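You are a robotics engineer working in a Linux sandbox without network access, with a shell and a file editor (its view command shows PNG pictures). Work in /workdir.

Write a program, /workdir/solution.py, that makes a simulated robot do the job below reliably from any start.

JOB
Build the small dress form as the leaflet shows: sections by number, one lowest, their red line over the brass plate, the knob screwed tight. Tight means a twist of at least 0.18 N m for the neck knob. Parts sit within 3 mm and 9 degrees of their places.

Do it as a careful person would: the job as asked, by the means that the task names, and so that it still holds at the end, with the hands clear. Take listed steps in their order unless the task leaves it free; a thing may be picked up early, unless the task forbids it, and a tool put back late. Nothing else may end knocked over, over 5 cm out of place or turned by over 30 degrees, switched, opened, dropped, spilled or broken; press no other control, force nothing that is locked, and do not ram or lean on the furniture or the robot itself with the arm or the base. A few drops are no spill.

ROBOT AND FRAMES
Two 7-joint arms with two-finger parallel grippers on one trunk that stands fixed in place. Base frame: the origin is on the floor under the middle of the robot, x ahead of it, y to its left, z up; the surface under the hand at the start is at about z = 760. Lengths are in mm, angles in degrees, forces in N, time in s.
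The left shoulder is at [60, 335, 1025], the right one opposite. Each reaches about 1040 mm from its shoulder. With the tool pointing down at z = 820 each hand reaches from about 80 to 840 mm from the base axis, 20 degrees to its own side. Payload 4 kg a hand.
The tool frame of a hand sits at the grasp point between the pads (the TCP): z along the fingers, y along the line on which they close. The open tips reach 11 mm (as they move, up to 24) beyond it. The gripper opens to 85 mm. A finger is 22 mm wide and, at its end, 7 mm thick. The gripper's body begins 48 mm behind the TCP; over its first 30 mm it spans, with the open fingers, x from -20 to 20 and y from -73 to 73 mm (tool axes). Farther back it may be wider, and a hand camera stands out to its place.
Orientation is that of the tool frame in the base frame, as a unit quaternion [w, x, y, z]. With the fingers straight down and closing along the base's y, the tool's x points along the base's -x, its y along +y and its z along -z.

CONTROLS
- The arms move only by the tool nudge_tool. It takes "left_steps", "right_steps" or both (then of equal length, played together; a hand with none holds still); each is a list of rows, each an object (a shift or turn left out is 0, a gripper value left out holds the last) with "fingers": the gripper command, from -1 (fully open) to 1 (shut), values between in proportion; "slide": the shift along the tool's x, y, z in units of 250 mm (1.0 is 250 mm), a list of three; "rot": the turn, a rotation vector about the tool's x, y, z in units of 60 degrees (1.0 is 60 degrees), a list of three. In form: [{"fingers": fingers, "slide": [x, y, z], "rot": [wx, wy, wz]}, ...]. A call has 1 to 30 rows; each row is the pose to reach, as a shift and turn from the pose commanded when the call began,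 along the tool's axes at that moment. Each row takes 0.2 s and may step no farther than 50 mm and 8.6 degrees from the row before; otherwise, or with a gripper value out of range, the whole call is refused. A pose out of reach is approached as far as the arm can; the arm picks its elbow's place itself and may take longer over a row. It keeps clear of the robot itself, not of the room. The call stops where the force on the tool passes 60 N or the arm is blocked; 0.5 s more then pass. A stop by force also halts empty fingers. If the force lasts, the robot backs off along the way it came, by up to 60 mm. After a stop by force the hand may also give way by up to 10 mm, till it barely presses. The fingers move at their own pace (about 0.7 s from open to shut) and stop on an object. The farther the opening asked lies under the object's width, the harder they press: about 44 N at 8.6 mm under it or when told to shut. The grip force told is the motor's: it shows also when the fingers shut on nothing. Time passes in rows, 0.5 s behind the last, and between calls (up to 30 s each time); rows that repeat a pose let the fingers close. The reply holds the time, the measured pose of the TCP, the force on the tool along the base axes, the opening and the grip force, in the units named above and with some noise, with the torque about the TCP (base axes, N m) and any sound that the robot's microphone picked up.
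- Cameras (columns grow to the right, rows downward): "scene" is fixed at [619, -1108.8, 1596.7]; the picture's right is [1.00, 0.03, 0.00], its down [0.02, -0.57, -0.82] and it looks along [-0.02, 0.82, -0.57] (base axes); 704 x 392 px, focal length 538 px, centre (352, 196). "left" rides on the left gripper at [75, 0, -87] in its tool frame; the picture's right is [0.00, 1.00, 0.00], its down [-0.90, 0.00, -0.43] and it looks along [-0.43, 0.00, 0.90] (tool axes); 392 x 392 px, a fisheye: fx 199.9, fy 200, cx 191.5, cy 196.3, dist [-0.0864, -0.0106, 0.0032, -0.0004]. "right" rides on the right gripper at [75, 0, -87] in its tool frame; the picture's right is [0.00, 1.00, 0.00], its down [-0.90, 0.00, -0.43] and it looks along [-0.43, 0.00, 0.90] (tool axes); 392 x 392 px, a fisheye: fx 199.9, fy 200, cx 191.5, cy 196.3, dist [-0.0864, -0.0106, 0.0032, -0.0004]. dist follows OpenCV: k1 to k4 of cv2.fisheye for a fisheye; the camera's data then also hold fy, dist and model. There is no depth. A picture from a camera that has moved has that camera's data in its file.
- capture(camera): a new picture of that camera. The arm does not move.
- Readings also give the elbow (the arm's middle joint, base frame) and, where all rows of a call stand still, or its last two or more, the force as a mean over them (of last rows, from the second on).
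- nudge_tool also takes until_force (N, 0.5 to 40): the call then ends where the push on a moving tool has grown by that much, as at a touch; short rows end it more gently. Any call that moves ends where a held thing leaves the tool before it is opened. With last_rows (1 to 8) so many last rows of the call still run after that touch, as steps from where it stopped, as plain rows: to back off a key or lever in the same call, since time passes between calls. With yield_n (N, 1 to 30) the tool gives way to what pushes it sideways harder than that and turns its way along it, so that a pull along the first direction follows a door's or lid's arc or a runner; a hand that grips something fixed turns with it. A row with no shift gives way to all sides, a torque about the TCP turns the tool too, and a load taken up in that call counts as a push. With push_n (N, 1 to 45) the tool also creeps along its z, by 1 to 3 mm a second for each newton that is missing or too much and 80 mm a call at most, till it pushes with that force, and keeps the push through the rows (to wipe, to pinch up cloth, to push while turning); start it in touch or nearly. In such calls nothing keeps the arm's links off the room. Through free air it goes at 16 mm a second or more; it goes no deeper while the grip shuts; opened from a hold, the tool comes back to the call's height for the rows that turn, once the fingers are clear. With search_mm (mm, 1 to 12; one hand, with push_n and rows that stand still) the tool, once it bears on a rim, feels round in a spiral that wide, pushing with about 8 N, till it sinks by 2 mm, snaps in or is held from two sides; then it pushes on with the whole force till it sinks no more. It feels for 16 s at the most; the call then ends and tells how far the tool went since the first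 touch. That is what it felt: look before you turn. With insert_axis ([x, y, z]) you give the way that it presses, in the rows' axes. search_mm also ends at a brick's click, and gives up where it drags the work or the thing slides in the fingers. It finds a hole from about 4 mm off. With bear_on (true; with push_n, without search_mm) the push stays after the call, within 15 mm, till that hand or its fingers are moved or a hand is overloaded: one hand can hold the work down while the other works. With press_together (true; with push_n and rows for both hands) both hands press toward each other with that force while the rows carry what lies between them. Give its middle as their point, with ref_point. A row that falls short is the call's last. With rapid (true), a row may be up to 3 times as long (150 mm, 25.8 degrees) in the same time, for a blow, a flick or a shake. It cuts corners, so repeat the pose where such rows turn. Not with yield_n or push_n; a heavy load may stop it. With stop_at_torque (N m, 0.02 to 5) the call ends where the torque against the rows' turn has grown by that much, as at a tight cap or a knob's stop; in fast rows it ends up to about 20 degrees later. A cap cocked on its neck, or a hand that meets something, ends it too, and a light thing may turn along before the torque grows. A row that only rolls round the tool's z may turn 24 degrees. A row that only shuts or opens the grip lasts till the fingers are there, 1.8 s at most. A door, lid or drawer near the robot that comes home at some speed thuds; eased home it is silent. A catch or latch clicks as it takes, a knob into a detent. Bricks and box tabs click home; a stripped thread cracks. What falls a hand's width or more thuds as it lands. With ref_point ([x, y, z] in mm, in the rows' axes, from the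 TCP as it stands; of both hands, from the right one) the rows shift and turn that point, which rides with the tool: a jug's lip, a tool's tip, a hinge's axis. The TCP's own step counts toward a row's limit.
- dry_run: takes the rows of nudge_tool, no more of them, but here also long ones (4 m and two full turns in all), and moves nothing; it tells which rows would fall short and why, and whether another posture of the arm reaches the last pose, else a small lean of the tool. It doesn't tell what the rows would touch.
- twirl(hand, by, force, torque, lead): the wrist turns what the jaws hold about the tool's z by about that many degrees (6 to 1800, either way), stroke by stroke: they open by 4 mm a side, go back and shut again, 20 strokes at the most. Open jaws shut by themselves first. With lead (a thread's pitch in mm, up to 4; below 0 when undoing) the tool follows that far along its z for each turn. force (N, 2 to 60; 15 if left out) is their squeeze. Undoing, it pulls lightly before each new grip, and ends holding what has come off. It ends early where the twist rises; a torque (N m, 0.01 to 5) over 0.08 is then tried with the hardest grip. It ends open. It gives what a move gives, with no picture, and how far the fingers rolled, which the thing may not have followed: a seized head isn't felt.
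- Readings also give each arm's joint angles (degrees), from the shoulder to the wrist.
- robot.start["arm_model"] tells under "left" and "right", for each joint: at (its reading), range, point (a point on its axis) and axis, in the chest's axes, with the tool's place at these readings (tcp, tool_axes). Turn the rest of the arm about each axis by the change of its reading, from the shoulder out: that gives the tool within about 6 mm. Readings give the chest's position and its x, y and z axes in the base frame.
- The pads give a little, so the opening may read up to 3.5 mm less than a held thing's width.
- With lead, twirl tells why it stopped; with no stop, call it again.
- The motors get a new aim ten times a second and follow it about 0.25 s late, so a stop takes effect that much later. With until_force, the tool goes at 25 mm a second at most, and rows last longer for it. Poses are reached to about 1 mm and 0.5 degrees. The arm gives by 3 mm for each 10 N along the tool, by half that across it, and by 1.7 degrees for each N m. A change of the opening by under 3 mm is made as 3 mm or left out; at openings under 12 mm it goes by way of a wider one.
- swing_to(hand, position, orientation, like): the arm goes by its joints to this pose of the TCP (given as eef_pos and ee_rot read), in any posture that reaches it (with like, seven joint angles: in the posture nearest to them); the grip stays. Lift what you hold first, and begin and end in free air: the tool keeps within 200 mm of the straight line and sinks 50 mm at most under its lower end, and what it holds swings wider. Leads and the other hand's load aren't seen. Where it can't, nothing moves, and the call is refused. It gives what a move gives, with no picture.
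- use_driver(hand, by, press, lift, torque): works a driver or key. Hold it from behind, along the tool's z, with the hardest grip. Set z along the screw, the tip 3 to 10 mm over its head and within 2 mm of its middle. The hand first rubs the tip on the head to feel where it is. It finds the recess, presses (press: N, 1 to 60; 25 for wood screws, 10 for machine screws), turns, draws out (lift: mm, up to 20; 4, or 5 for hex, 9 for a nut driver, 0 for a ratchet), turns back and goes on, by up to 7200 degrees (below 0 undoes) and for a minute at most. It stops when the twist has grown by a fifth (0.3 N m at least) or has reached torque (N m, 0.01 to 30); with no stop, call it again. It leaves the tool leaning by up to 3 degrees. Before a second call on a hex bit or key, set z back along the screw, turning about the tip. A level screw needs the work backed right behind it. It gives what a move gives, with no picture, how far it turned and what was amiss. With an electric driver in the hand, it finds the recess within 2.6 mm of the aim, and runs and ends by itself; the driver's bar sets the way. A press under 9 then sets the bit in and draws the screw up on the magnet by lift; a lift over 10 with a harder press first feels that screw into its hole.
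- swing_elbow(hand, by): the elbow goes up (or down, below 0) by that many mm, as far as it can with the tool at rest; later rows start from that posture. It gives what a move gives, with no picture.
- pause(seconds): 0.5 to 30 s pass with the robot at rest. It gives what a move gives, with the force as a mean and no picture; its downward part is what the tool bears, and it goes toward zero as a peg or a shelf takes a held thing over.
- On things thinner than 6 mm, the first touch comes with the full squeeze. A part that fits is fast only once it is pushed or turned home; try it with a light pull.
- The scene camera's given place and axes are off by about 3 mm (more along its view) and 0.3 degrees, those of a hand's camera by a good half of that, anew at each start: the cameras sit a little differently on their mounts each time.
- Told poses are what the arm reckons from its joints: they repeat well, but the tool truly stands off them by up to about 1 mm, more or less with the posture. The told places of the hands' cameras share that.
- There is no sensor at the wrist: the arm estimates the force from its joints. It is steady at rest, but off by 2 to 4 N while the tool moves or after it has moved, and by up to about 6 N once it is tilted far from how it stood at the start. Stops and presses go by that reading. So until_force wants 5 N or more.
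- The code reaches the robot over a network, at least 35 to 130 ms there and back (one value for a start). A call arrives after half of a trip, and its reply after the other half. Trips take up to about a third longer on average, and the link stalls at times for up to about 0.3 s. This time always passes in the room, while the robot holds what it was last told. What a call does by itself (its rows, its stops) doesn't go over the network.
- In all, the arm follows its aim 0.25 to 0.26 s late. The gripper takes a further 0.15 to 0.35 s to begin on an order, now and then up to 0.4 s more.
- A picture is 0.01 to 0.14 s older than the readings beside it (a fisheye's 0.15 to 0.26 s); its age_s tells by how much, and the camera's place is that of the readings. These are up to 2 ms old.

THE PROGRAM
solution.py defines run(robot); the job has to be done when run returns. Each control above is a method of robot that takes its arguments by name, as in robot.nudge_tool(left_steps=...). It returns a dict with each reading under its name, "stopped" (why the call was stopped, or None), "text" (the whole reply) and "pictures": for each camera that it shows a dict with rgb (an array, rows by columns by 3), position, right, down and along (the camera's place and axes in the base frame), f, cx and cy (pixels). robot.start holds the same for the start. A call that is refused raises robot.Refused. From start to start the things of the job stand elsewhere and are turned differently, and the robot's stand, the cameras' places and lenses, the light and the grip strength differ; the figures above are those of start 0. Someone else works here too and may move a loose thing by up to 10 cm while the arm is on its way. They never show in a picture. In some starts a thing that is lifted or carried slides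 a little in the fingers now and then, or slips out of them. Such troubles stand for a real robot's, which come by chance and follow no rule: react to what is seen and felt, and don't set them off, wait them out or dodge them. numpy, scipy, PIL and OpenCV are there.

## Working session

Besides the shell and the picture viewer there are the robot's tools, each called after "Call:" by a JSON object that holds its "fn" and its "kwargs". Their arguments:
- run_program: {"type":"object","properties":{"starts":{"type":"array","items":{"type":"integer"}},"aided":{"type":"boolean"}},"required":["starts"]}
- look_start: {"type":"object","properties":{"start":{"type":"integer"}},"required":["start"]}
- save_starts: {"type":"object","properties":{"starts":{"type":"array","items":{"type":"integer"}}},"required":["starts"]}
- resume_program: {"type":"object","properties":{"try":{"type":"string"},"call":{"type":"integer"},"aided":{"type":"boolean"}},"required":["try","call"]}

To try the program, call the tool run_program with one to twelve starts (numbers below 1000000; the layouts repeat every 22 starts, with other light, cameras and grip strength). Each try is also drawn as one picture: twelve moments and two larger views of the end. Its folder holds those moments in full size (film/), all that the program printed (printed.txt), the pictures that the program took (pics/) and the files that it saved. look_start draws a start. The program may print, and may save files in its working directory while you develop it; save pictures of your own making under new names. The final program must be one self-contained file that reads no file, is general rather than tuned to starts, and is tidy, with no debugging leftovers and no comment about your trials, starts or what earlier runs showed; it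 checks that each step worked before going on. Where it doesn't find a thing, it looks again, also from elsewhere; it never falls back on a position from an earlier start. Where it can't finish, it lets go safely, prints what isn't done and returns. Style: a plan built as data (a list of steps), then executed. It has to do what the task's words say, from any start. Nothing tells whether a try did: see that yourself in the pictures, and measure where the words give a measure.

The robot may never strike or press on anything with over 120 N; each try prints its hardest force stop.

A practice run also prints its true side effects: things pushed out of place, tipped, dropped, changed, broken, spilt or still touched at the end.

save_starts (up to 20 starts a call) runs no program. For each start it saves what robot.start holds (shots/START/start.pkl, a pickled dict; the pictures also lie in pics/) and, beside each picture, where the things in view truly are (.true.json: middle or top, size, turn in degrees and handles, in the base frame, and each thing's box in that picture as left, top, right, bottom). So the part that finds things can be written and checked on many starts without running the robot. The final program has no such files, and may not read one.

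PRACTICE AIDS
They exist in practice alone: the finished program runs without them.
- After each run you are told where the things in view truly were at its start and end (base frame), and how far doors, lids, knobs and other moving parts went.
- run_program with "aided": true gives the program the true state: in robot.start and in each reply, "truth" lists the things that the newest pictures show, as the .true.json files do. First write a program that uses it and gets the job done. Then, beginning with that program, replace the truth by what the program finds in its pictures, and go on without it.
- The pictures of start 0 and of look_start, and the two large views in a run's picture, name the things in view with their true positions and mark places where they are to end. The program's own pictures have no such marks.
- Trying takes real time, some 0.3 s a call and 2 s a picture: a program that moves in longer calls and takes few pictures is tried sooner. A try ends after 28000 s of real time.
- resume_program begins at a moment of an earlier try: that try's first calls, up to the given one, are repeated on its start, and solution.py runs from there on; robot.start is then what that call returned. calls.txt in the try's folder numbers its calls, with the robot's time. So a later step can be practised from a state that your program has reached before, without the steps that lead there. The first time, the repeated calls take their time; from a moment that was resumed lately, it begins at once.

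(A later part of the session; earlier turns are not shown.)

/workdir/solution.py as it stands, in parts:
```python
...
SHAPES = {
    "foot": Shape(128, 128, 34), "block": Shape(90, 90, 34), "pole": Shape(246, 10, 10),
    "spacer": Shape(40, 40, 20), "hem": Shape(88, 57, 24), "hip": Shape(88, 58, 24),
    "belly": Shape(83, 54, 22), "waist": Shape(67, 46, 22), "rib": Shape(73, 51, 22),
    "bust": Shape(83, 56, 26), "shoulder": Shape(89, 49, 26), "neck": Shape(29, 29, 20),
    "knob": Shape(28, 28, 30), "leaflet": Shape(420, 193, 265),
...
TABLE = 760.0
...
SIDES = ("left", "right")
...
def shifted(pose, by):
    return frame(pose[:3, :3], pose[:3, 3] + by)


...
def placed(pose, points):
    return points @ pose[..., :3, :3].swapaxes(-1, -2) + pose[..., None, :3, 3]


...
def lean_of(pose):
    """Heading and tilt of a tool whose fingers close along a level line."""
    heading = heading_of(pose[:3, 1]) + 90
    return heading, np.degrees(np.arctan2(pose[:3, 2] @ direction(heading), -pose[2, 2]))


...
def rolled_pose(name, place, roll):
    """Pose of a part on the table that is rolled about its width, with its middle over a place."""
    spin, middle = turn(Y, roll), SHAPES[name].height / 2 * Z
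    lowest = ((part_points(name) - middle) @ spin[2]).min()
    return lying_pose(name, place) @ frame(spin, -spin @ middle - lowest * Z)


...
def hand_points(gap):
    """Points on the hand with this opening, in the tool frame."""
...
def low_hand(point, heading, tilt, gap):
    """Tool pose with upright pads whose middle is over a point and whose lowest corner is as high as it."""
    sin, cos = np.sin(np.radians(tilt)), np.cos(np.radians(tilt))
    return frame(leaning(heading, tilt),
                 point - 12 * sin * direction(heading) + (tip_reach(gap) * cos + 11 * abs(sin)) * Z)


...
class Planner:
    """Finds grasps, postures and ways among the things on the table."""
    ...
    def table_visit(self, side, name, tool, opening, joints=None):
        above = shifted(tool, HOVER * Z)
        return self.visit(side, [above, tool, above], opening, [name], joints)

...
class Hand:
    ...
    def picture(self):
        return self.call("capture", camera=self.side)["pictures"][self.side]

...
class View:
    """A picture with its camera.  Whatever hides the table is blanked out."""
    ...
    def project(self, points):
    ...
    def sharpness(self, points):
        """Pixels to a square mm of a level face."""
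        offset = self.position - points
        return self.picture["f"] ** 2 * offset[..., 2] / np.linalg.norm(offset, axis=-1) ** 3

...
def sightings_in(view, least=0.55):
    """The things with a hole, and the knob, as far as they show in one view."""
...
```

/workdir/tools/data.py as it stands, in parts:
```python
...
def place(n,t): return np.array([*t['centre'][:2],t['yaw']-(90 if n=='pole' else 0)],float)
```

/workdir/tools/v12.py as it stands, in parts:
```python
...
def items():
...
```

Call:
{"fn": "run_program", "kwargs": {"starts": [221,222,224,225,226,229,231,233,238,239,240,241]}}

```text
start 221: the program ran to its end; ended at 1351 s after 703 calls; force stops 0; side effects: none; picture: runs/048_start221/film.png
truly, at the start (base frame, mm): form foot middle [685.0, 118.0, 777.0], turned 143.0 degrees; form pole middle [957.0, -102.0, 770.0], turned 32.0 degrees; hem spacer middle [717.0, -166.0, 770.0], turned -76.0 degrees; hem section middle [410.0, 245.0, 772.0], turned -57.0 degrees; hip section middle [601.0, -53.0, 772.0], turned -142.0 degrees; belly section middle [533.0, 198.0, 771.0], turned -71.0 degrees; waist section middle [575.0, -235.0, 771.0], turned 56.0 degrees; rib section middle [391.0, 114.0, 771.0], turned 16.0 degrees; bust section middle [535.0, 386.0, 773.0], turned -47.0 degrees; shoulder section middle [486.0, 317.0, 773.0], turned -59.0 degrees; form neck middle [430.0, 3.0, 770.0], turned -93.0 degrees; neck knob middle [744.0, -88.0, 775.0], turned -128.0 degrees; leaflet middle [808.0, 366.0, 893.0], turned -63.0 degrees; pole block middle [885.0, -151.0, 777.0], turned -61.0 degrees
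truly, at the end (base frame, mm): form foot middle [685.0, 118.0, 777.0], turned 143.0 degrees; form pole middle [685.0, 118.0, 892.0], turned 147.0 degrees; hem spacer middle [685.0, 118.0, 808.0], turned -28.0 degrees; hem section middle [685.0, 118.0, 830.0], turned 152.0 degrees; hip section middle [685.0, 118.0, 854.0], turned 149.0 degrees; belly section middle [685.0, 118.0, 877.0], turned 149.0 degrees; waist section middle [685.0, 118.0, 899.0], turned 150.0 degrees; rib section middle [520.0, 19.0, 771.0], turned 14.0 degrees; bust section middle [535.0, 386.0, 773.0], turned -47.0 degrees; shoulder section middle [486.0, 317.0, 773.0], turned -59.0 degrees; form neck middle [430.0, 3.0, 770.0], turned -93.0 degrees; neck knob middle [744.0, -88.0, 775.0], turned -128.0 degrees
Trouble at 'thread rib': the left hand did not arrive: stopped in row 25 (left hand): the held thing left the tool; the commanded pose is now the measured one.
Trouble at 'thread rib': the rib was not found.
Trouble at 'thread rib': the rib was not found.
Trouble at 'thread rib': the rib was not found.
Trouble at 'thread rib': the rib was not found.
Trouble at 'thread rib': the rib was not found.
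Trouble at 'thread rib': the rib was not found.
Trouble at 'thread rib': the rib was not found.
Not done: thread rib, thread bust, thread shoulder, thread neck, screw knob

start 222: the program ran to its end; ended at 1038 s after 453 calls; force stops 0; side effects: none; picture: runs/048_start222/film.png
truly, at the start (base frame, mm): form foot middle [582.0, -27.0, 777.0], turned 146.0 degrees; form pole middle [734.0, -259.0, 770.0], turned 166.0 degrees; hem spacer middle [730.0, 4.0, 770.0], turned -13.0 degrees; hem section middle [326.0, 209.0, 772.0], turned -26.0 degrees; hip section middle [526.0, -196.0, 772.0], turned 32.0 degrees; belly section middle [588.0, 140.0, 771.0], turned -41.0 degrees; waist section middle [650.0, -294.0, 771.0], turned 163.0 degrees; rib section middle [353.0, 50.0, 771.0], turned 59.0 degrees; bust section middle [527.0, 231.0, 773.0], turned -45.0 degrees; shoulder section middle [437.0, 114.0, 773.0], turned -33.0 degrees; form neck middle [437.0, -112.0, 770.0], turned -91.0 degrees; neck knob middle [674.0, -129.0, 775.0], turned 27.0 degrees; leaflet middle [773.0, 260.0, 893.0], turned -63.0 degrees
truly, at the end (base frame, mm): form foot middle [582.0, -27.0, 777.0], turned 146.0 degrees; form pole middle [582.0, -27.0, 892.0], turned 141.0 degrees; hem spacer middle [582.0, -27.0, 808.0], turned -34.0 degrees; hem section middle [582.0, -27.0, 830.0], turned 146.0 degrees; hip section middle [582.0, -27.0, 854.0], turned 145.0 degrees; belly section middle [582.0, -27.0, 877.0], turned 145.0 degrees; waist section middle [582.0, -27.0, 899.0], turned 145.0 degrees; rib section middle [583.0, -26.0, 921.0], turned 145.0 degrees; bust section middle [584.0, -25.0, 945.0], turned 145.0 degrees; shoulder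 section middle [582.0, -27.0, 971.0], turned 144.0 degrees; form neck middle [582.0, -27.0, 994.0], turned -128.0 degrees; neck knob middle [582.0, -27.0, 1019.0], turned 42.0 degrees
Trouble at 'thread hip': the right hand did not arrive: stopped in row 12 (right hand): the held thing left the tool; the commanded pose is now the measured one.
The dress form is built.

start 224: the program ran to its end; ended at 970 s after 432 calls; force stops 0; side effects: none; picture: runs/048_start224/film.png
truly, at the start (base frame, mm): form foot middle [587.0, -41.0, 777.0], turned -91.0 degrees; form pole middle [917.0, -150.0, 770.0], turned 0.0 degrees; hem spacer middle [479.0, -165.0, 770.0], turned -177.0 degrees; hem section middle [350.0, 168.0, 772.0], turned -69.0 degrees; hip section middle [540.0, -250.0, 772.0], turned -168.0 degrees; belly section middle [550.0, 145.0, 771.0], turned -93.0 degrees; waist section middle [627.0, -351.0, 771.0], turned -47.0 degrees; rib section middle [409.0, -71.0, 771.0], turned 162.0 degrees; bust section middle [505.0, 277.0, 773.0], turned -50.0 degrees; shoulder section middle [442.0, 66.0, 773.0], turned -37.0 degrees; form neck middle [725.0, -93.0, 770.0], turned 65.0 degrees; neck knob middle [681.0, -270.0, 775.0], turned 177.0 degrees; leaflet middle [773.0, 260.0, 893.0], turned -63.0 degrees; pole block middle [846.0, -270.0, 777.0], turned -71.0 degrees
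truly, at the end (base frame, mm): form foot middle [587.0, -41.0, 777.0], turned -91.0 degrees; hem section middle [587.0, -41.0, 830.0], turned -91.0 degrees; hip section middle [587.0, -41.0, 854.0], turned -91.0 degrees; belly section middle [587.0, -41.0, 877.0], turned -91.0 degrees; waist section middle [587.0, -41.0, 899.0], turned -91.0 degrees; rib section middle [586.0, -41.0, 921.0], turned -92.0 degrees; bust section middle [584.0, -41.0, 945.0], turned -94.0 degrees; shoulder section middle [587.0, -41.0, 971.0], turned -93.0 degrees; form neck middle [587.0, -41.0, 994.0], turned 84.0 degrees; neck knob middle [587.0, -41.0, 1019.0], turned -117.0 degrees
The dress form is built.

start 225: the program ran to its end; ended at 1049 s after 462 calls; force stops 0; side effects: none; picture: runs/048_start225/film.png
truly, at the start (base frame, mm): form foot middle [581.0, 127.0, 777.0], turned -43.0 degrees; form pole middle [750.0, -188.0, 770.0], turned -18.0 degrees; hem spacer middle [767.0, -59.0, 770.0], turned -174.0 degrees; hem section middle [418.0, 285.0, 772.0], turned -45.0 degrees; hip section middle [539.0, -182.0, 772.0], turned 122.0 degrees; belly section middle [649.0, 235.0, 771.0], turned 130.0 degrees; waist section middle [675.0, -257.0, 771.0], turned 29.0 degrees; rib section middle [399.0, 163.0, 771.0], turned -46.0 degrees; bust section middle [493.0, 360.0, 773.0], turned -112.0 degrees; shoulder section middle [522.0, 240.0, 773.0], turned 36.0 degrees; form neck middle [672.0, -30.0, 770.0], turned 114.0 degrees; neck knob middle [696.0, -135.0, 775.0], turned -62.0 degrees; pole block middle [818.0, -207.0, 777.0], turned -62.0 degrees; leaflet middle [808.0, 366.0, 893.0], turned -63.0 degrees
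truly, at the end (base frame, mm): form foot middle [581.0, 128.0, 777.0], turned -43.0 degrees; form pole middle [581.0, 128.0, 892.0], turned 132.0 degrees; hem spacer middle [581.0, 128.0, 808.0], turned -134.0 degrees; hem section middle [581.0, 128.0, 830.0], turned -43.0 degrees; hip section middle [581.0, 128.0, 854.0], turned -43.0 degrees; belly section middle [581.0, 128.0, 877.0], turned -45.0 degrees; waist section middle [581.0, 128.0, 899.0], turned -45.0 degrees; rib section middle [580.0, 127.0, 921.0], turned -45.0 degrees; bust section middle [578.0, 126.0, 945.0], turned -47.0 degrees; shoulder section middle [580.0, 127.0, 971.0], turned -46.0 degrees; form neck middle [581.0, 128.0, 994.0], turned 132.0 degrees; neck knob middle [581.0, 128.0, 1019.0], turned 12.0 degrees
The dress form is built.

start 226: the program ran to its end; ended at 957 s after 409 calls; force stops 0; side effects: none; picture: runs/048_start226/film.png
truly, at the start (base frame, mm): form foot middle [674.0, 10.0, 777.0], turned 138.0 degrees; form pole middle [770.0, -95.0, 770.0], turned 106.0 degrees; hem spacer middle [868.0, -118.0, 770.0], turned -119.0 degrees; hem section middle [353.0, 234.0, 772.0], turned -73.0 degrees; hip section middle [581.0, -278.0, 772.0], turned 53.0 degrees; belly section middle [584.0, 209.0, 771.0], turned -61.0 degrees; waist section middle [685.0, -347.0, 771.0], turned 58.0 degrees; rib section middle [439.0, 110.0, 771.0], turned 170.0 degrees; bust section middle [482.0, 298.0, 773.0], turned 118.0 degrees; shoulder section middle [538.0, 136.0, 773.0], turned 136.0 degrees; form neck middle [461.0, -73.0, 770.0], turned 159.0 degrees; neck knob middle [733.0, -211.0, 775.0], turned -57.0 degrees
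truly, at the end (base frame, mm): form foot middle [675.0, 10.0, 777.0], turned 138.0 degrees; form pole middle [675.0, 10.0, 892.0], turned 133.0 degrees; hem spacer middle [675.0, 10.0, 808.0], turned -42.0 degrees; hem section middle [675.0, 10.0, 830.0], turned 138.0 degrees; hip section middle [675.0, 10.0, 854.0], turned 136.0 degrees; belly section middle [675.0, 10.0, 877.0], turned 135.0 degrees; waist section middle [674.0, 10.0, 899.0], turned 135.0 degrees; rib section middle [675.0, 10.0, 921.0], turned 135.0 degrees; bust section middle [677.0, 12.0, 945.0], turned 136.0 degrees; shoulder section middle [675.0, 10.0, 971.0], turned 133.0 degrees; form neck middle [674.0, 10.0, 994.0], turned -137.0 degrees; neck knob middle [675.0, 10.0, 1019.0], turned 4.0 degrees
The dress form is built.

start 229: the program ran to its end; ended at 996 s after 435 calls; force stops 0; side effects: none; picture: runs/048_start229/film.png
truly, at the start (base frame, mm): form foot middle [624.0, -81.0, 777.0], turned 16.0 degrees; form pole middle [853.0, -70.0, 770.0], turned -1.0 degrees; hem spacer middle [937.0, -181.0, 770.0], turned 142.0 degrees; hem section middle [407.0, 160.0, 772.0], turned -147.0 degrees; hip section middle [564.0, -246.0, 772.0], turned -169.0 degrees; belly section middle [690.0, 113.0, 771.0], turned -60.0 degrees; waist section middle [742.0, -377.0, 771.0], turned -154.0 degrees; rib section middle [491.0, -6.0, 771.0], turned 99.0 degrees; bust section middle [601.0, 233.0, 773.0], turned -54.0 degrees; shoulder section middle [561.0, 100.0, 773.0], turned -72.0 degrees; form neck middle [806.0, -187.0, 770.0], turned 89.0 degrees; neck knob middle [670.0, -219.0, 775.0], turned 174.0 degrees; leaflet middle [879.0, 224.0, 893.0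], turned -63.0 degrees
truly, at the end (base frame, mm): form foot middle [624.0, -81.0, 777.0], turned 16.0 degrees; form pole middle [624.0, -81.0, 892.0], turned -168.0 degrees; hem spacer middle [624.0, -81.0, 808.0], turned -164.0 degrees; hem section middle [624.0, -81.0, 830.0], turned 16.0 degrees; hip section middle [624.0, -81.0, 854.0], turned 15.0 degrees; belly section middle [624.0, -81.0, 877.0], turned 15.0 degrees; waist section middle [624.0, -81.0, 899.0], turned 14.0 degrees; rib section middle [624.0, -82.0, 921.0], turned 13.0 degrees; bust section middle [625.0, -84.0, 945.0], turned 14.0 degrees; shoulder section middle [624.0, -82.0, 971.0], turned 15.0 degrees; form neck middle [624.0, -81.0, 994.0], turned 101.0 degrees; neck knob middle [624.0, -81.0, 1019.0], turned -167.0 degrees
Trouble at 'thread waist': the fingers met something over the waist.
The dress form is built.

start 231: the program ran to its end; ended at 1093 s after 481 calls; force stops 0; side effects: none; picture: runs/048_start231/film.png
truly, at the start (base frame, mm): form foot middle [686.0, 107.0, 777.0], turned -116.0 degrees; form pole middle [926.0, -119.0, 770.0], turned 11.0 degrees; hem spacer middle [723.0, -115.0, 770.0], turned 107.0 degrees; hem section middle [393.0, 319.0, 772.0], turned -31.0 degrees; hip section middle [534.0, -10.0, 772.0], turned 134.0 degrees; belly section middle [621.0, 324.0, 771.0], turned -63.0 degrees; waist section middle [624.0, -158.0, 771.0], turned -103.0 degrees; rib section middle [503.0, 188.0, 771.0], turned 77.0 degrees; bust section middle [563.0, 422.0, 773.0], turned -62.0 degrees; shoulder section middle [563.0, 259.0, 773.0], turned -53.0 degrees; form neck middle [781.0, 190.0, 770.0], turned -143.0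 degrees; neck knob middle [773.0, 5.0, 775.0], turned -11.0 degrees; pole block middle [857.0, -153.0, 777.0], turned -72.0 degrees
truly, at the end (base frame, mm): form foot middle [686.0, 107.0, 777.0], turned -116.0 degrees; form pole middle [686.0, 107.0, 892.0], turned 60.0 degrees; hem spacer middle [686.0, 107.0, 808.0], turned 154.0 degrees; hem section middle [686.0, 107.0, 830.0], turned -116.0 degrees; hip section middle [686.0, 107.0, 854.0], turned -117.0 degrees; belly section middle [686.0, 107.0, 877.0], turned -117.0 degrees; waist section middle [686.0, 107.0, 899.0], turned -116.0 degrees; rib section middle [686.0, 107.0, 921.0], turned -116.0 degrees; bust section middle [684.0, 108.0, 945.0], turned -117.0 degrees; shoulder section middle [686.0, 107.0, 971.0], turned -116.0 degrees; form neck middle [686.0, 107.0, 994.0], turned -121.0 degrees; neck knob middle [686.0, 107.0, 1019.0], turned -16.0 degrees
Trouble at 'thread hip': the right hand did not arrive: stopped in row 7 (right hand): the held thing left the tool; the commanded pose is now the measured one.
Trouble at 'thread shoulder': the left hand did not arrive: stopped in row 12 (left hand): the held thing left the tool; the commanded pose is now the measured one.
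The dress form is built.

start 233: the program ran to its end; ended at 963 s after 419 calls; force stops 0; side effects: none; picture: runs/048_start233/film.png
truly, at the start (base frame, mm): form foot middle [656.0, -148.0, 777.0], turned -66.0 degrees; form pole middle [809.0, -476.0, 770.0], turned -152.0 degrees; hem spacer middle [913.0, -200.0, 770.0], turned -165.0 degrees; hem section middle [408.0, 51.0, 772.0], turned 159.0 degrees; hip section middle [636.0, -342.0, 772.0], turned 38.0 degrees; belly section middle [660.0, 60.0, 771.0], turned -50.0 degrees; waist section middle [704.0, -519.0, 771.0], turned -170.0 degrees; rib section middle [466.0, -134.0, 771.0], turned -48.0 degrees; bust section middle [569.0, 163.0, 773.0], turned -69.0 degrees; shoulder section middle [515.0, -31.0, 773.0], turned 76.0 degrees; form neck middle [721.0, -6.0, 770.0], turned 7.0 degrees; neck knob middle [784.0, -216.0, 775.0], turned -83.0 degrees; leaflet middle [879.0, 154.0, 893.0], turned -63.0 degrees
truly, at the end (base frame, mm): form foot middle [656.0, -149.0, 777.0], turned -66.0 degrees; form pole middle [656.0, -149.0, 892.0], turned 110.0 degrees; hem spacer middle [656.0, -149.0, 808.0], turned -157.0 degrees; hem section middle [656.0, -149.0, 830.0], turned -66.0 degrees; hip section middle [656.0, -149.0, 854.0], turned -66.0 degrees; belly section middle [656.0, -149.0, 877.0], turned -68.0 degrees; waist section middle [656.0, -149.0, 899.0], turned -66.0 degrees; rib section middle [655.0, -149.0, 921.0], turned -69.0 degrees; bust section middle [653.0, -150.0, 945.0], turned -68.0 degrees; shoulder section middle [655.0, -149.0, 971.0], turned -70.0 degrees; form neck middle [655.0, -149.0, 994.0], turned 19.0 degrees; neck knob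 middle [656.0, -149.0, 1019.0], turned -80.0 degrees
Trouble at 'insert pole': the right hand did not arrive: stopped in row 5 (right hand): the held thing left the tool; the commanded pose is now the measured one.
The dress form is built.

start 238: the program ran to its end; ended at 940 s after 392 calls; force stops 0; side effects: none; picture: runs/048_start238/film.png
truly, at the start (base frame, mm): form foot middle [725.0, -63.0, 777.0], turned 7.0 degrees; form pole middle [766.0, -339.0, 770.0], turned 150.0 degrees; hem spacer middle [502.0, -119.0, 770.0], turned 47.0 degrees; hem section middle [377.0, 152.0, 772.0], turned -136.0 degrees; hip section middle [587.0, -173.0, 772.0], turned 154.0 degrees; belly section middle [643.0, 140.0, 771.0], turned -37.0 degrees; waist section middle [634.0, -319.0, 771.0], turned -150.0 degrees; rib section middle [469.0, -2.0, 771.0], turned 108.0 degrees; bust section middle [568.0, 279.0, 773.0], turned -50.0 degrees; shoulder section middle [515.0, 111.0, 773.0], turned -89.0 degrees; form neck middle [785.0, -189.0, 770.0], turned 43.0 degrees; neck knob middle [721.0, -264.0, 775.0], turned 73.0 degrees
truly, at the end (base frame, mm): form foot middle [725.0, -64.0, 777.0], turned 7.0 degrees; form pole middle [725.0, -64.0, 892.0], turned 93.0 degrees; hem spacer middle [725.0, -64.0, 808.0], turned 97.0 degrees; hem section middle [725.0, -64.0, 830.0], turned 7.0 degrees; hip section middle [725.0, -64.0, 854.0], turned 5.0 degrees; belly section middle [725.0, -64.0, 877.0], turned 7.0 degrees; waist section middle [725.0, -64.0, 899.0], turned 7.0 degrees; rib section middle [725.0, -65.0, 921.0], turned 5.0 degrees; bust section middle [725.0, -67.0, 945.0], turned 5.0 degrees; shoulder section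 middle [725.0, -64.0, 971.0], turned 6.0 degrees; form neck middle [725.0, -63.0, 994.0], turned 5.0 degrees; neck knob middle [725.0, -64.0, 1019.0], turned 103.0 degrees
The dress form is built.

start 239: the program ran to its end; ended at 925 s after 387 calls; force stops 0; side effects: none; picture: runs/048_start239/film.png
truly, at the start (base frame, mm): form foot middle [654.0, 66.0, 777.0], turned -63.0 degrees; form pole middle [718.0, -98.0, 770.0], turned -108.0 degrees; hem spacer middle [903.0, -71.0, 770.0], turned -172.0 degrees; hem section middle [396.0, 265.0, 772.0], turned -124.0 degrees; hip section middle [548.0, -101.0, 772.0], turned -11.0 degrees; belly section middle [561.0, 182.0, 771.0], turned -128.0 degrees; waist section middle [680.0, -315.0, 771.0], turned 32.0 degrees; rib section middle [438.0, 150.0, 771.0], turned 113.0 degrees; bust section middle [556.0, 341.0, 773.0], turned -57.0 degrees; shoulder section middle [504.0, 244.0, 773.0], turned 30.0 degrees; form neck middle [722.0, -25.0, 770.0], turned 104.0 degrees; neck knob middle [772.0, -187.0, 775.0], turned 100.0 degrees; pole block middle [861.0, -232.0, 777.0], turned -63.0 degrees
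truly, at the end (base frame, mm): form foot middle [654.0, 66.0, 777.0], turned -63.0 degrees; form pole middle [654.0, 66.0, 892.0], turned 112.0 degrees; hem spacer middle [654.0, 66.0, 808.0], turned -153.0 degrees; hem section middle [654.0, 66.0, 830.0], turned -63.0 degrees; hip section middle [654.0, 66.0, 854.0], turned -63.0 degrees; belly section middle [654.0, 66.0, 877.0], turned -65.0 degrees; waist section middle [654.0, 66.0, 899.0], turned -65.0 degrees; rib section middle [653.0, 65.0, 921.0], turned -65.0 degrees; bust section middle [651.0, 65.0, 945.0], turned -66.0 degrees; shoulder section middle [653.0, 66.0, 971.0], turned -66.0 degrees; form neck middle [654.0, 66.0, 994.0], turned 112.0 degrees; neck knob middle [654.0, 66.0, 1019.0], turned 141.0 degrees
The dress form is built.

start 240: the program ran to its end; ended at 1065 s after 457 calls; force stops 0; side effects: none; picture: runs/048_start240/film.png
truly, at the start (base frame, mm): form foot middle [586.0, -45.0, 777.0], turned 49.0 degrees; form pole middle [841.0, -224.0, 770.0], turned 63.0 degrees; hem spacer middle [840.0, -98.0, 770.0], turned 180.0 degrees; hem section middle [397.0, 190.0, 772.0], turned -35.0 degrees; hip section middle [620.0, -217.0, 772.0], turned 1.0 degrees; belly section middle [644.0, 170.0, 771.0], turned -68.0 degrees; waist section middle [652.0, -426.0, 771.0], turned 175.0 degrees; rib section middle [433.0, 45.0, 771.0], turned 135.0 degrees; bust section middle [501.0, 244.0, 773.0], turned 10.0 degrees; shoulder section middle [552.0, 115.0, 773.0], turned -88.0 degrees; form neck middle [731.0, 69.0, 770.0], turned -145.0 degrees; neck knob middle [736.0, -234.0, 775.0], turned -59.0 degrees; pole block middle [802.0, -298.0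, 777.0], turned -80.0 degrees
truly, at the end (base frame, mm): form foot middle [587.0, -46.0, 777.0], turned 51.0 degrees; hem section middle [587.0, -46.0, 830.0], turned 50.0 degrees; hip section middle [587.0, -46.0, 854.0], turned 50.0 degrees; belly section middle [587.0, -46.0, 877.0], turned 50.0 degrees; waist section middle [587.0, -46.0, 899.0], turned 50.0 degrees; rib section middle [587.0, -46.0, 921.0], turned 47.0 degrees; bust section middle [589.0, -48.0, 945.0], turned 50.0 degrees; shoulder section middle [587.0, -46.0, 971.0], turned 49.0 degrees; form neck middle [587.0, -46.0, 994.0], turned -134.0 degrees; neck knob middle [587.0, -46.0, 1019.0], turned 27.0 degrees
Trouble at 'thread belly': the belly is not between the fingers.
The dress form is built.

start 241: the program ran to its end; ended at 979 s after 431 calls; force stops 0; side effects: none; picture: runs/048_start241/film.png
truly, at the start (base frame, mm): form foot middle [751.0, 132.0, 777.0], turned 133.0 degrees; form pole middle [674.0, -80.0, 770.0], turned 136.0 degrees; hem spacer middle [650.0, 2.0, 770.0], turned -42.0 degrees; hem section middle [407.0, 360.0, 772.0], turned -41.0 degrees; hip section middle [537.0, 88.0, 772.0], turned -176.0 degrees; belly section middle [659.0, 353.0, 771.0], turned -51.0 degrees; waist section middle [705.0, -128.0, 771.0], turned 40.0 degrees; rib section middle [519.0, 234.0, 771.0], turned -103.0 degrees; bust section middle [591.0, 437.0, 773.0], turned -49.0 degrees; shoulder section middle [628.0, 270.0, 773.0], turned -53.0 degrees; form neck middle [909.0, 123.0, 770.0], turned 143.0 degrees; neck knob middle [758.0, -67.0, 775.0], turned -62.0 degrees
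truly, at the end (base frame, mm): form foot middle [751.0, 132.0, 777.0], turned 133.0 degrees; hem section middle [751.0, 132.0, 830.0], turned 134.0 degrees; hip section middle [751.0, 132.0, 854.0], turned 132.0 degrees; belly section middle [751.0, 132.0, 877.0], turned 133.0 degrees; waist section middle [751.0, 132.0, 899.0], turned 133.0 degrees; rib section middle [752.0, 133.0, 921.0], turned 133.0 degrees; bust section middle [753.0, 134.0, 945.0], turned 132.0 degrees; shoulder section middle [751.0, 132.0, 971.0], turned 132.0 degrees; form neck middle [751.0, 132.0, 994.0], turned 129.0 degrees; neck knob middle [751.0, 132.0, 1019.0], turned -22.0 degrees
The dress form is built.
```

```bash
cd /workdir && cmp solution.py /tmp/solution_048.py && echo same && ls runs/048_start221 runs/048_start221/film && ls runs/048_start221/pics | wc -l && grep -n capture runs/048_start221/calls.txt | sed -n '30,48p'
```

```text
same
runs/048_start221:
calls.txt
film
film.png
pics
printed.txt
solution.py

runs/048_start221/film:
00_0s.png
01_42s.png
02_90s.png
03_154s.png
04_222s.png
05_315s.png
06_489s.png
07_677s.png
08_886s.png
09_1037s.png
10_1214s.png
11_1351s.png
446
138:138 327.9 s capture
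144:144 341.9 s capture
157:157 372.1 s capture
167:167 391.9 s capture
180:180 421.4 s capture
195:195 456.6 s capture
201:201 468.7 s capture
212:212 491.1 s capture
226:226 516.6 s capture
238:238 539.3 s capture
240:240 541.9 s capture
242:242 543.8 s capture
244:244 545.2 s capture
247:247 548.8 s capture
249:249 552.8 s capture
253:253 561.8 s capture
257:257 568.6 s capture
260:260 574.8 s capture
262:262 578.5 s capture
```

View /workdir/runs/048_start221/film.png

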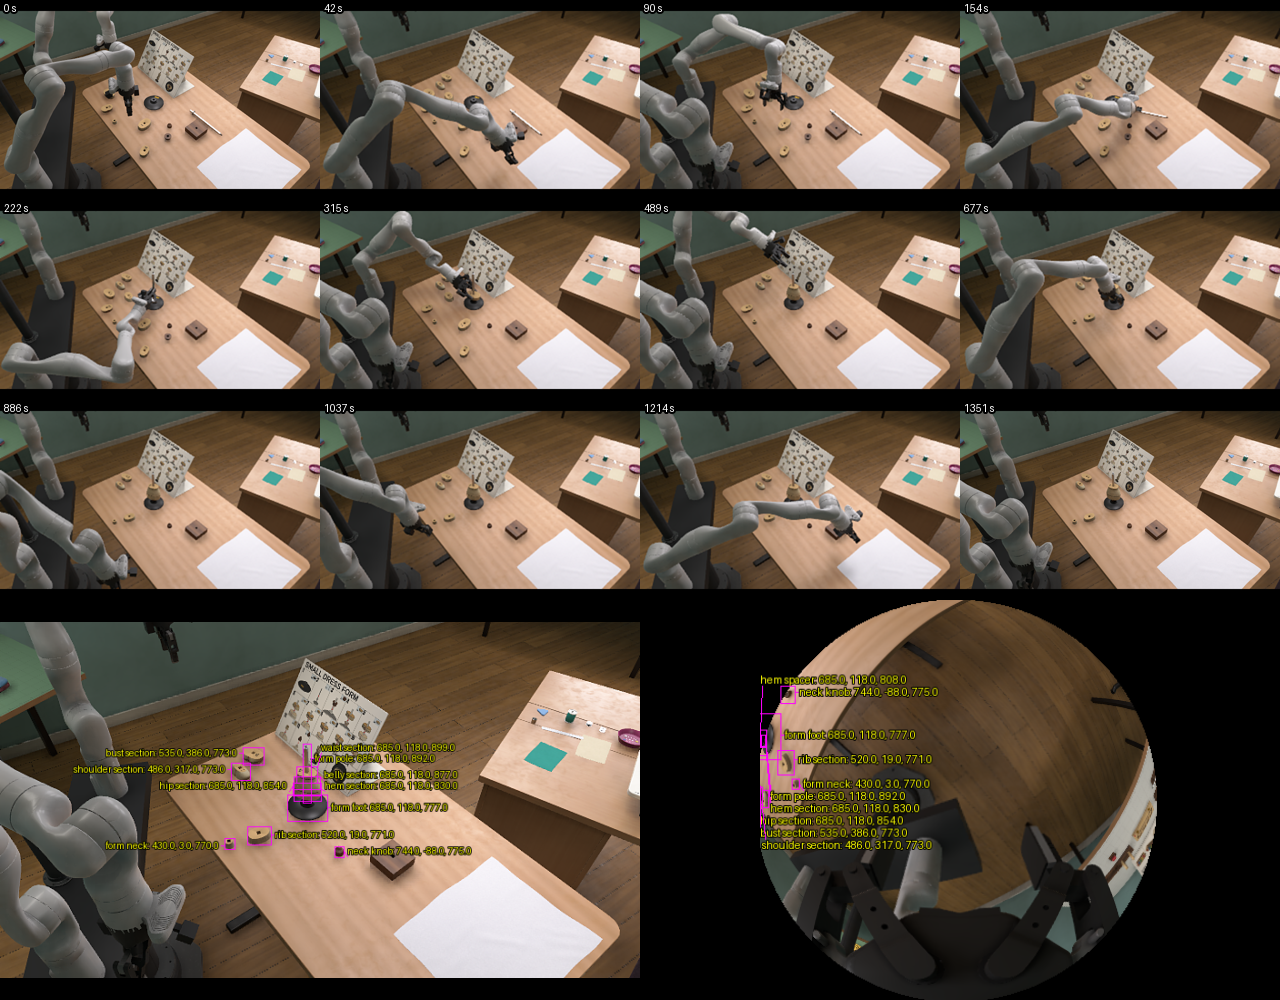

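View /workdir/runs/048_start231/film.png

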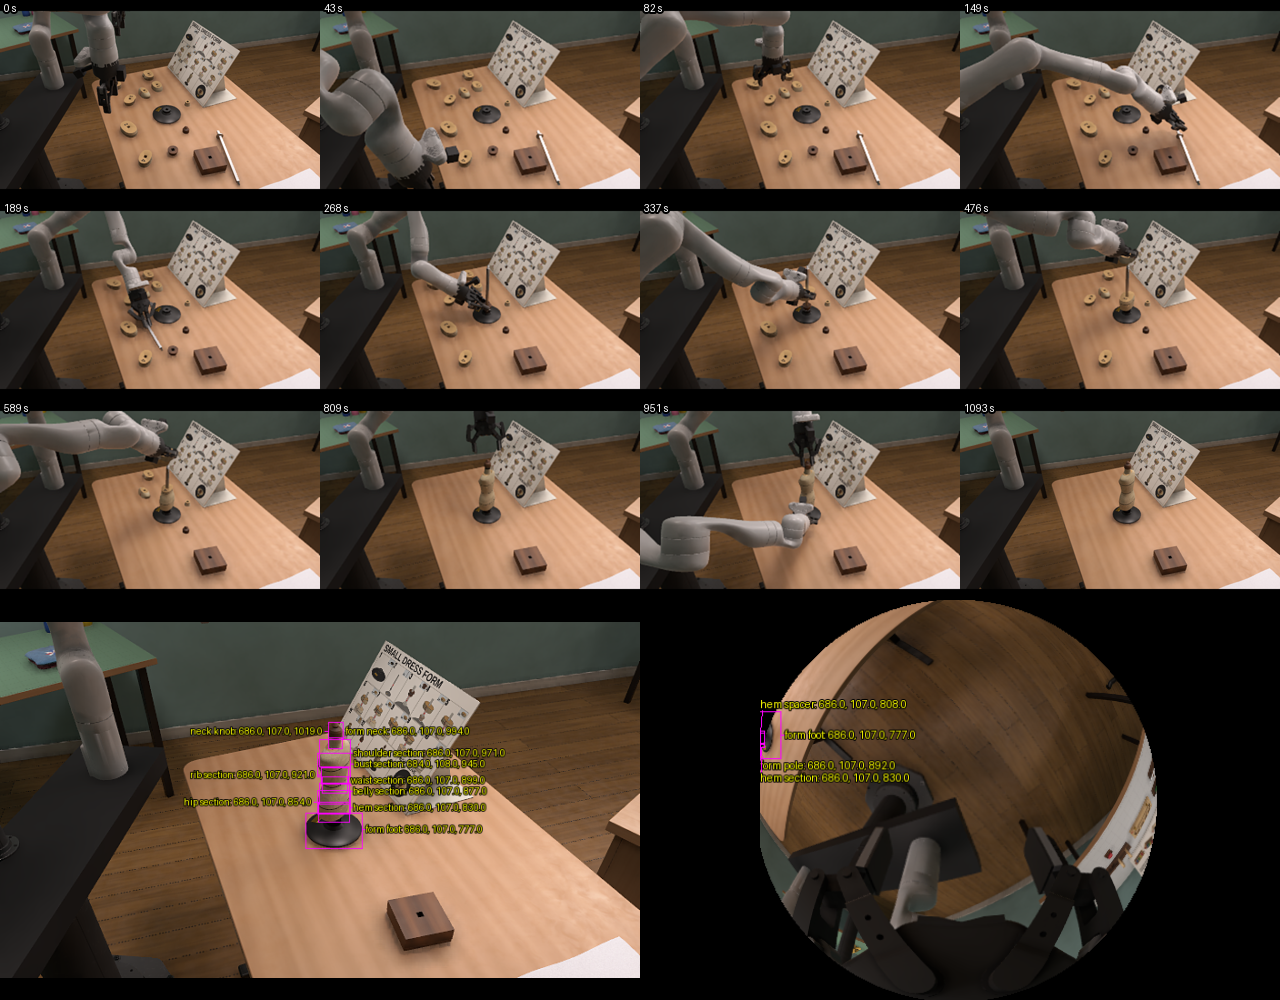

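```bash
cd /workdir && ls runs/048_start221/pics | sed -n '80,92p'; sed -n '225,250p' runs/048_start221/calls.txt | tr '\n' ';'; cat > /tmp/v2.py <<'E'
import json,glob,numpy as np
from PIL import Image
exec(open('/workdir/solution.py').read())
fs=sorted(glob.glob('/workdir/runs/048_start221/pics/*.png'))
def load(f):
    p=json.load(open(f[:-4]+'.json')); p['rgb']=np.array(Image.open(f).convert('RGB')); p['position']=np.array(p['position'],float); return p
if __name__=='__main__':
    print(); print(load(fs[45]).keys())
    c=np.array([520,19,782.]); out=[]
    for f in fs[38:70]:
        v=View('left',load(f),np.zeros(6)); u,w=v.project(c[None])
        if 40<u[0]<350 and 40<w[0]<280: out.append((float(v.sharpness(c)),f,v,u[0],w[0]))
    out.sort(key=lambda o:-o[0]); T=[]
    for s,f,v,u,w in out[:4]:
        print(f[-14:],round(s,2),[(o.name,round(float(o.score),2)) for o in sightings_in(v,0.3) if np.linalg.norm(o.place[:2]-c[:2])<15])
        T.append(cv2.warpAffine(v.picture['rgb'],np.array([[3,0,140-3*u],[0,3,140-3*w]],float),(280,280),flags=cv2.INTER_CUBIC))
    cv2.imwrite('/workdir/view/rib.png',np.hstack(T)[...,::-1])
E
python3 /tmp/v2.py
```

```text
254_left.png
269_left.json
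269_left.png
281_left.json
281_left.png
283_left.json
283_left.png
285_left.json
285_left.png
288_left.json
288_left.png
291_left.json
291_left.png
225 516.6 s swing_to;226 516.6 s capture;227 517.8 s nudge_tool;228 519.7 s nudge_tool;229 521.6 s nudge_tool;230 523.2 s nudge_tool;231 529.1 s nudge_tool;232 530.0 s nudge_tool;233 531.8 s nudge_tool;234 532.6 s nudge_tool;235 534.1 s nudge_tool;236 536.8 s swing_to;237 539.2 s swing_to;238 539.3 s capture;239 541.8 s swing_to;240 541.9 s capture;241 543.7 s swing_to;242 543.8 s capture;243 545.2 s swing_to;244 545.2 s capture;245 547.3 s swing_to;246 548.7 s swing_to;247 548.8 s capture;248 552.7 s swing_to;249 552.8 s capture;250 556.2 s swing_to;
dict_keys(['position', 'right', 'down', 'along', 'f', 'cx', 'cy', 'fy', 'dist', 'model', 'age_s', 'rgb'])
s/254_left.png 0.72 []
/324_right.png 0.48 [('shoulder', 0.4)]
s/269_left.png 0.47 []
s/285_left.png 0.4 [('block', 0.44), ('knob', 0.33)]
```

View /workdir/view/rib.png

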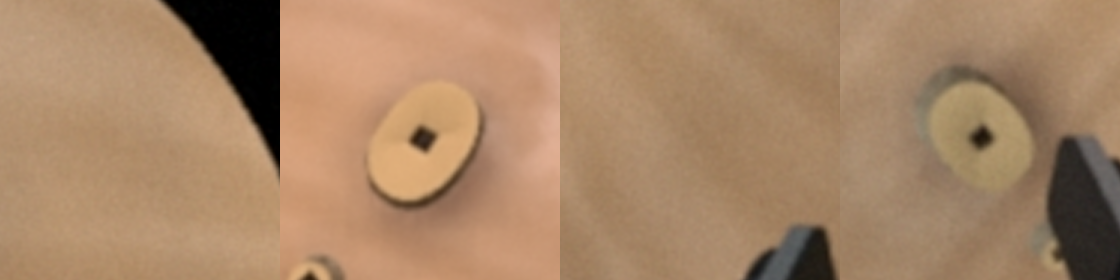

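```bash
cd /workdir && cp -r src /tmp/src_048 && cat > /tmp/t10.py <<'E'
import pickle,time,sys,numpy as np
exec(open('/workdir/solution.py').read().split('# ======== development')[0])
st=pickle.load(open('/workdir/shots/1/start.pkl','rb')); P=Planner(st)
P.places.update({k:np.array(v,float) for k,v in dict(foot=(685,118,143),leaflet=(808,366,-63),block=(885,-151,-61)).items()}); P.built+=['pole','spacer','hem']
for name in ('waist','hip'):
  w=SHAPES[name].width
  for tilt in (55,60,64,68):
    tool=low_hand(np.array([0,0,TABLE+2.5]),0,tilt,w); pose=rolled_pose(name,np.zeros(3),180); held=np.linalg.inv(tool)@pose
    npk=sum(bool(P.table_visit(s,name,low_hand(np.array([560,-60,TABLE+2.5]),h,tilt,w),w+18)) for s in SIDES for h in range(0,360,30))
    o=[]
    for roll in (55,60,65,-55,-60,-65):
        t=rolled_pose(name,np.zeros(3),roll)@np.linalg.inv(held); tl=lean_of(t)[1]
        if abs(tl)>90: continue
        low=placed(t,hand_points(w+18))[:,2].min()-TABLE; lift=max(4-low,0)
        n=sum(bool(P.table_visit(s,name,shifted(rolled_pose(name,np.array([560,-60,h]),roll)@np.linalg.inv(held),lift*Z),w+18)) for s in SIDES for h in range(0,360,30))
        o.append(f'roll {roll}: tilt {tl:.0f} low {low:.0f} n {n}')
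    print(name,tilt,'pick low %.0f'%(placed(tool,hand_points(w+18))[:,2].min()-TABLE),'n',npk,'|',' | '.join(o))
E
python3 /tmp/t10.py
```

```text
waist 55 pick low 5 n 13 | roll -55: tilt -70 low -27 n 11 | roll -60: tilt -65 low -16 n 11 | roll -65: tilt -60 low -4 n 12
waist 60 pick low 4 n 12 | roll -55: tilt -65 low -17 n 11 | roll -60: tilt -60 low -5 n 12 | roll -65: tilt -55 low 8 n 13
waist 64 pick low 3 n 12 | roll -55: tilt -61 low -8 n 12 | roll -60: tilt -56 low 4 n 13 | roll -65: tilt -51 low 17 n 13
waist 68 pick low -5 n 0 | roll -55: tilt -57 low 1 n 13 | roll -60: tilt -52 low 14 n 13 | roll -65: tilt -47 low 21 n 13
hip 55 pick low 5 n 13 | roll -55: tilt -70 low -17 n 11 | roll -60: tilt -65 low -5 n 12 | roll -65: tilt -60 low 7 n 12
hip 60 pick low 5 n 12 | roll -55: tilt -65 low -6 n 12 | roll -60: tilt -60 low 6 n 12 | roll -65: tilt -55 low 18 n 13
hip 64 pick low 2 n 12 | roll -55: tilt -61 low 2 n 12 | roll -60: tilt -56 low 15 n 13 | roll -65: tilt -51 low 28 n 13
hip 68 pick low -6 n 0 | roll -55: tilt -57 low 11 n 13 | roll -60: tilt -52 low 24 n 13 | roll -65: tilt -47 low 34 n 13
```

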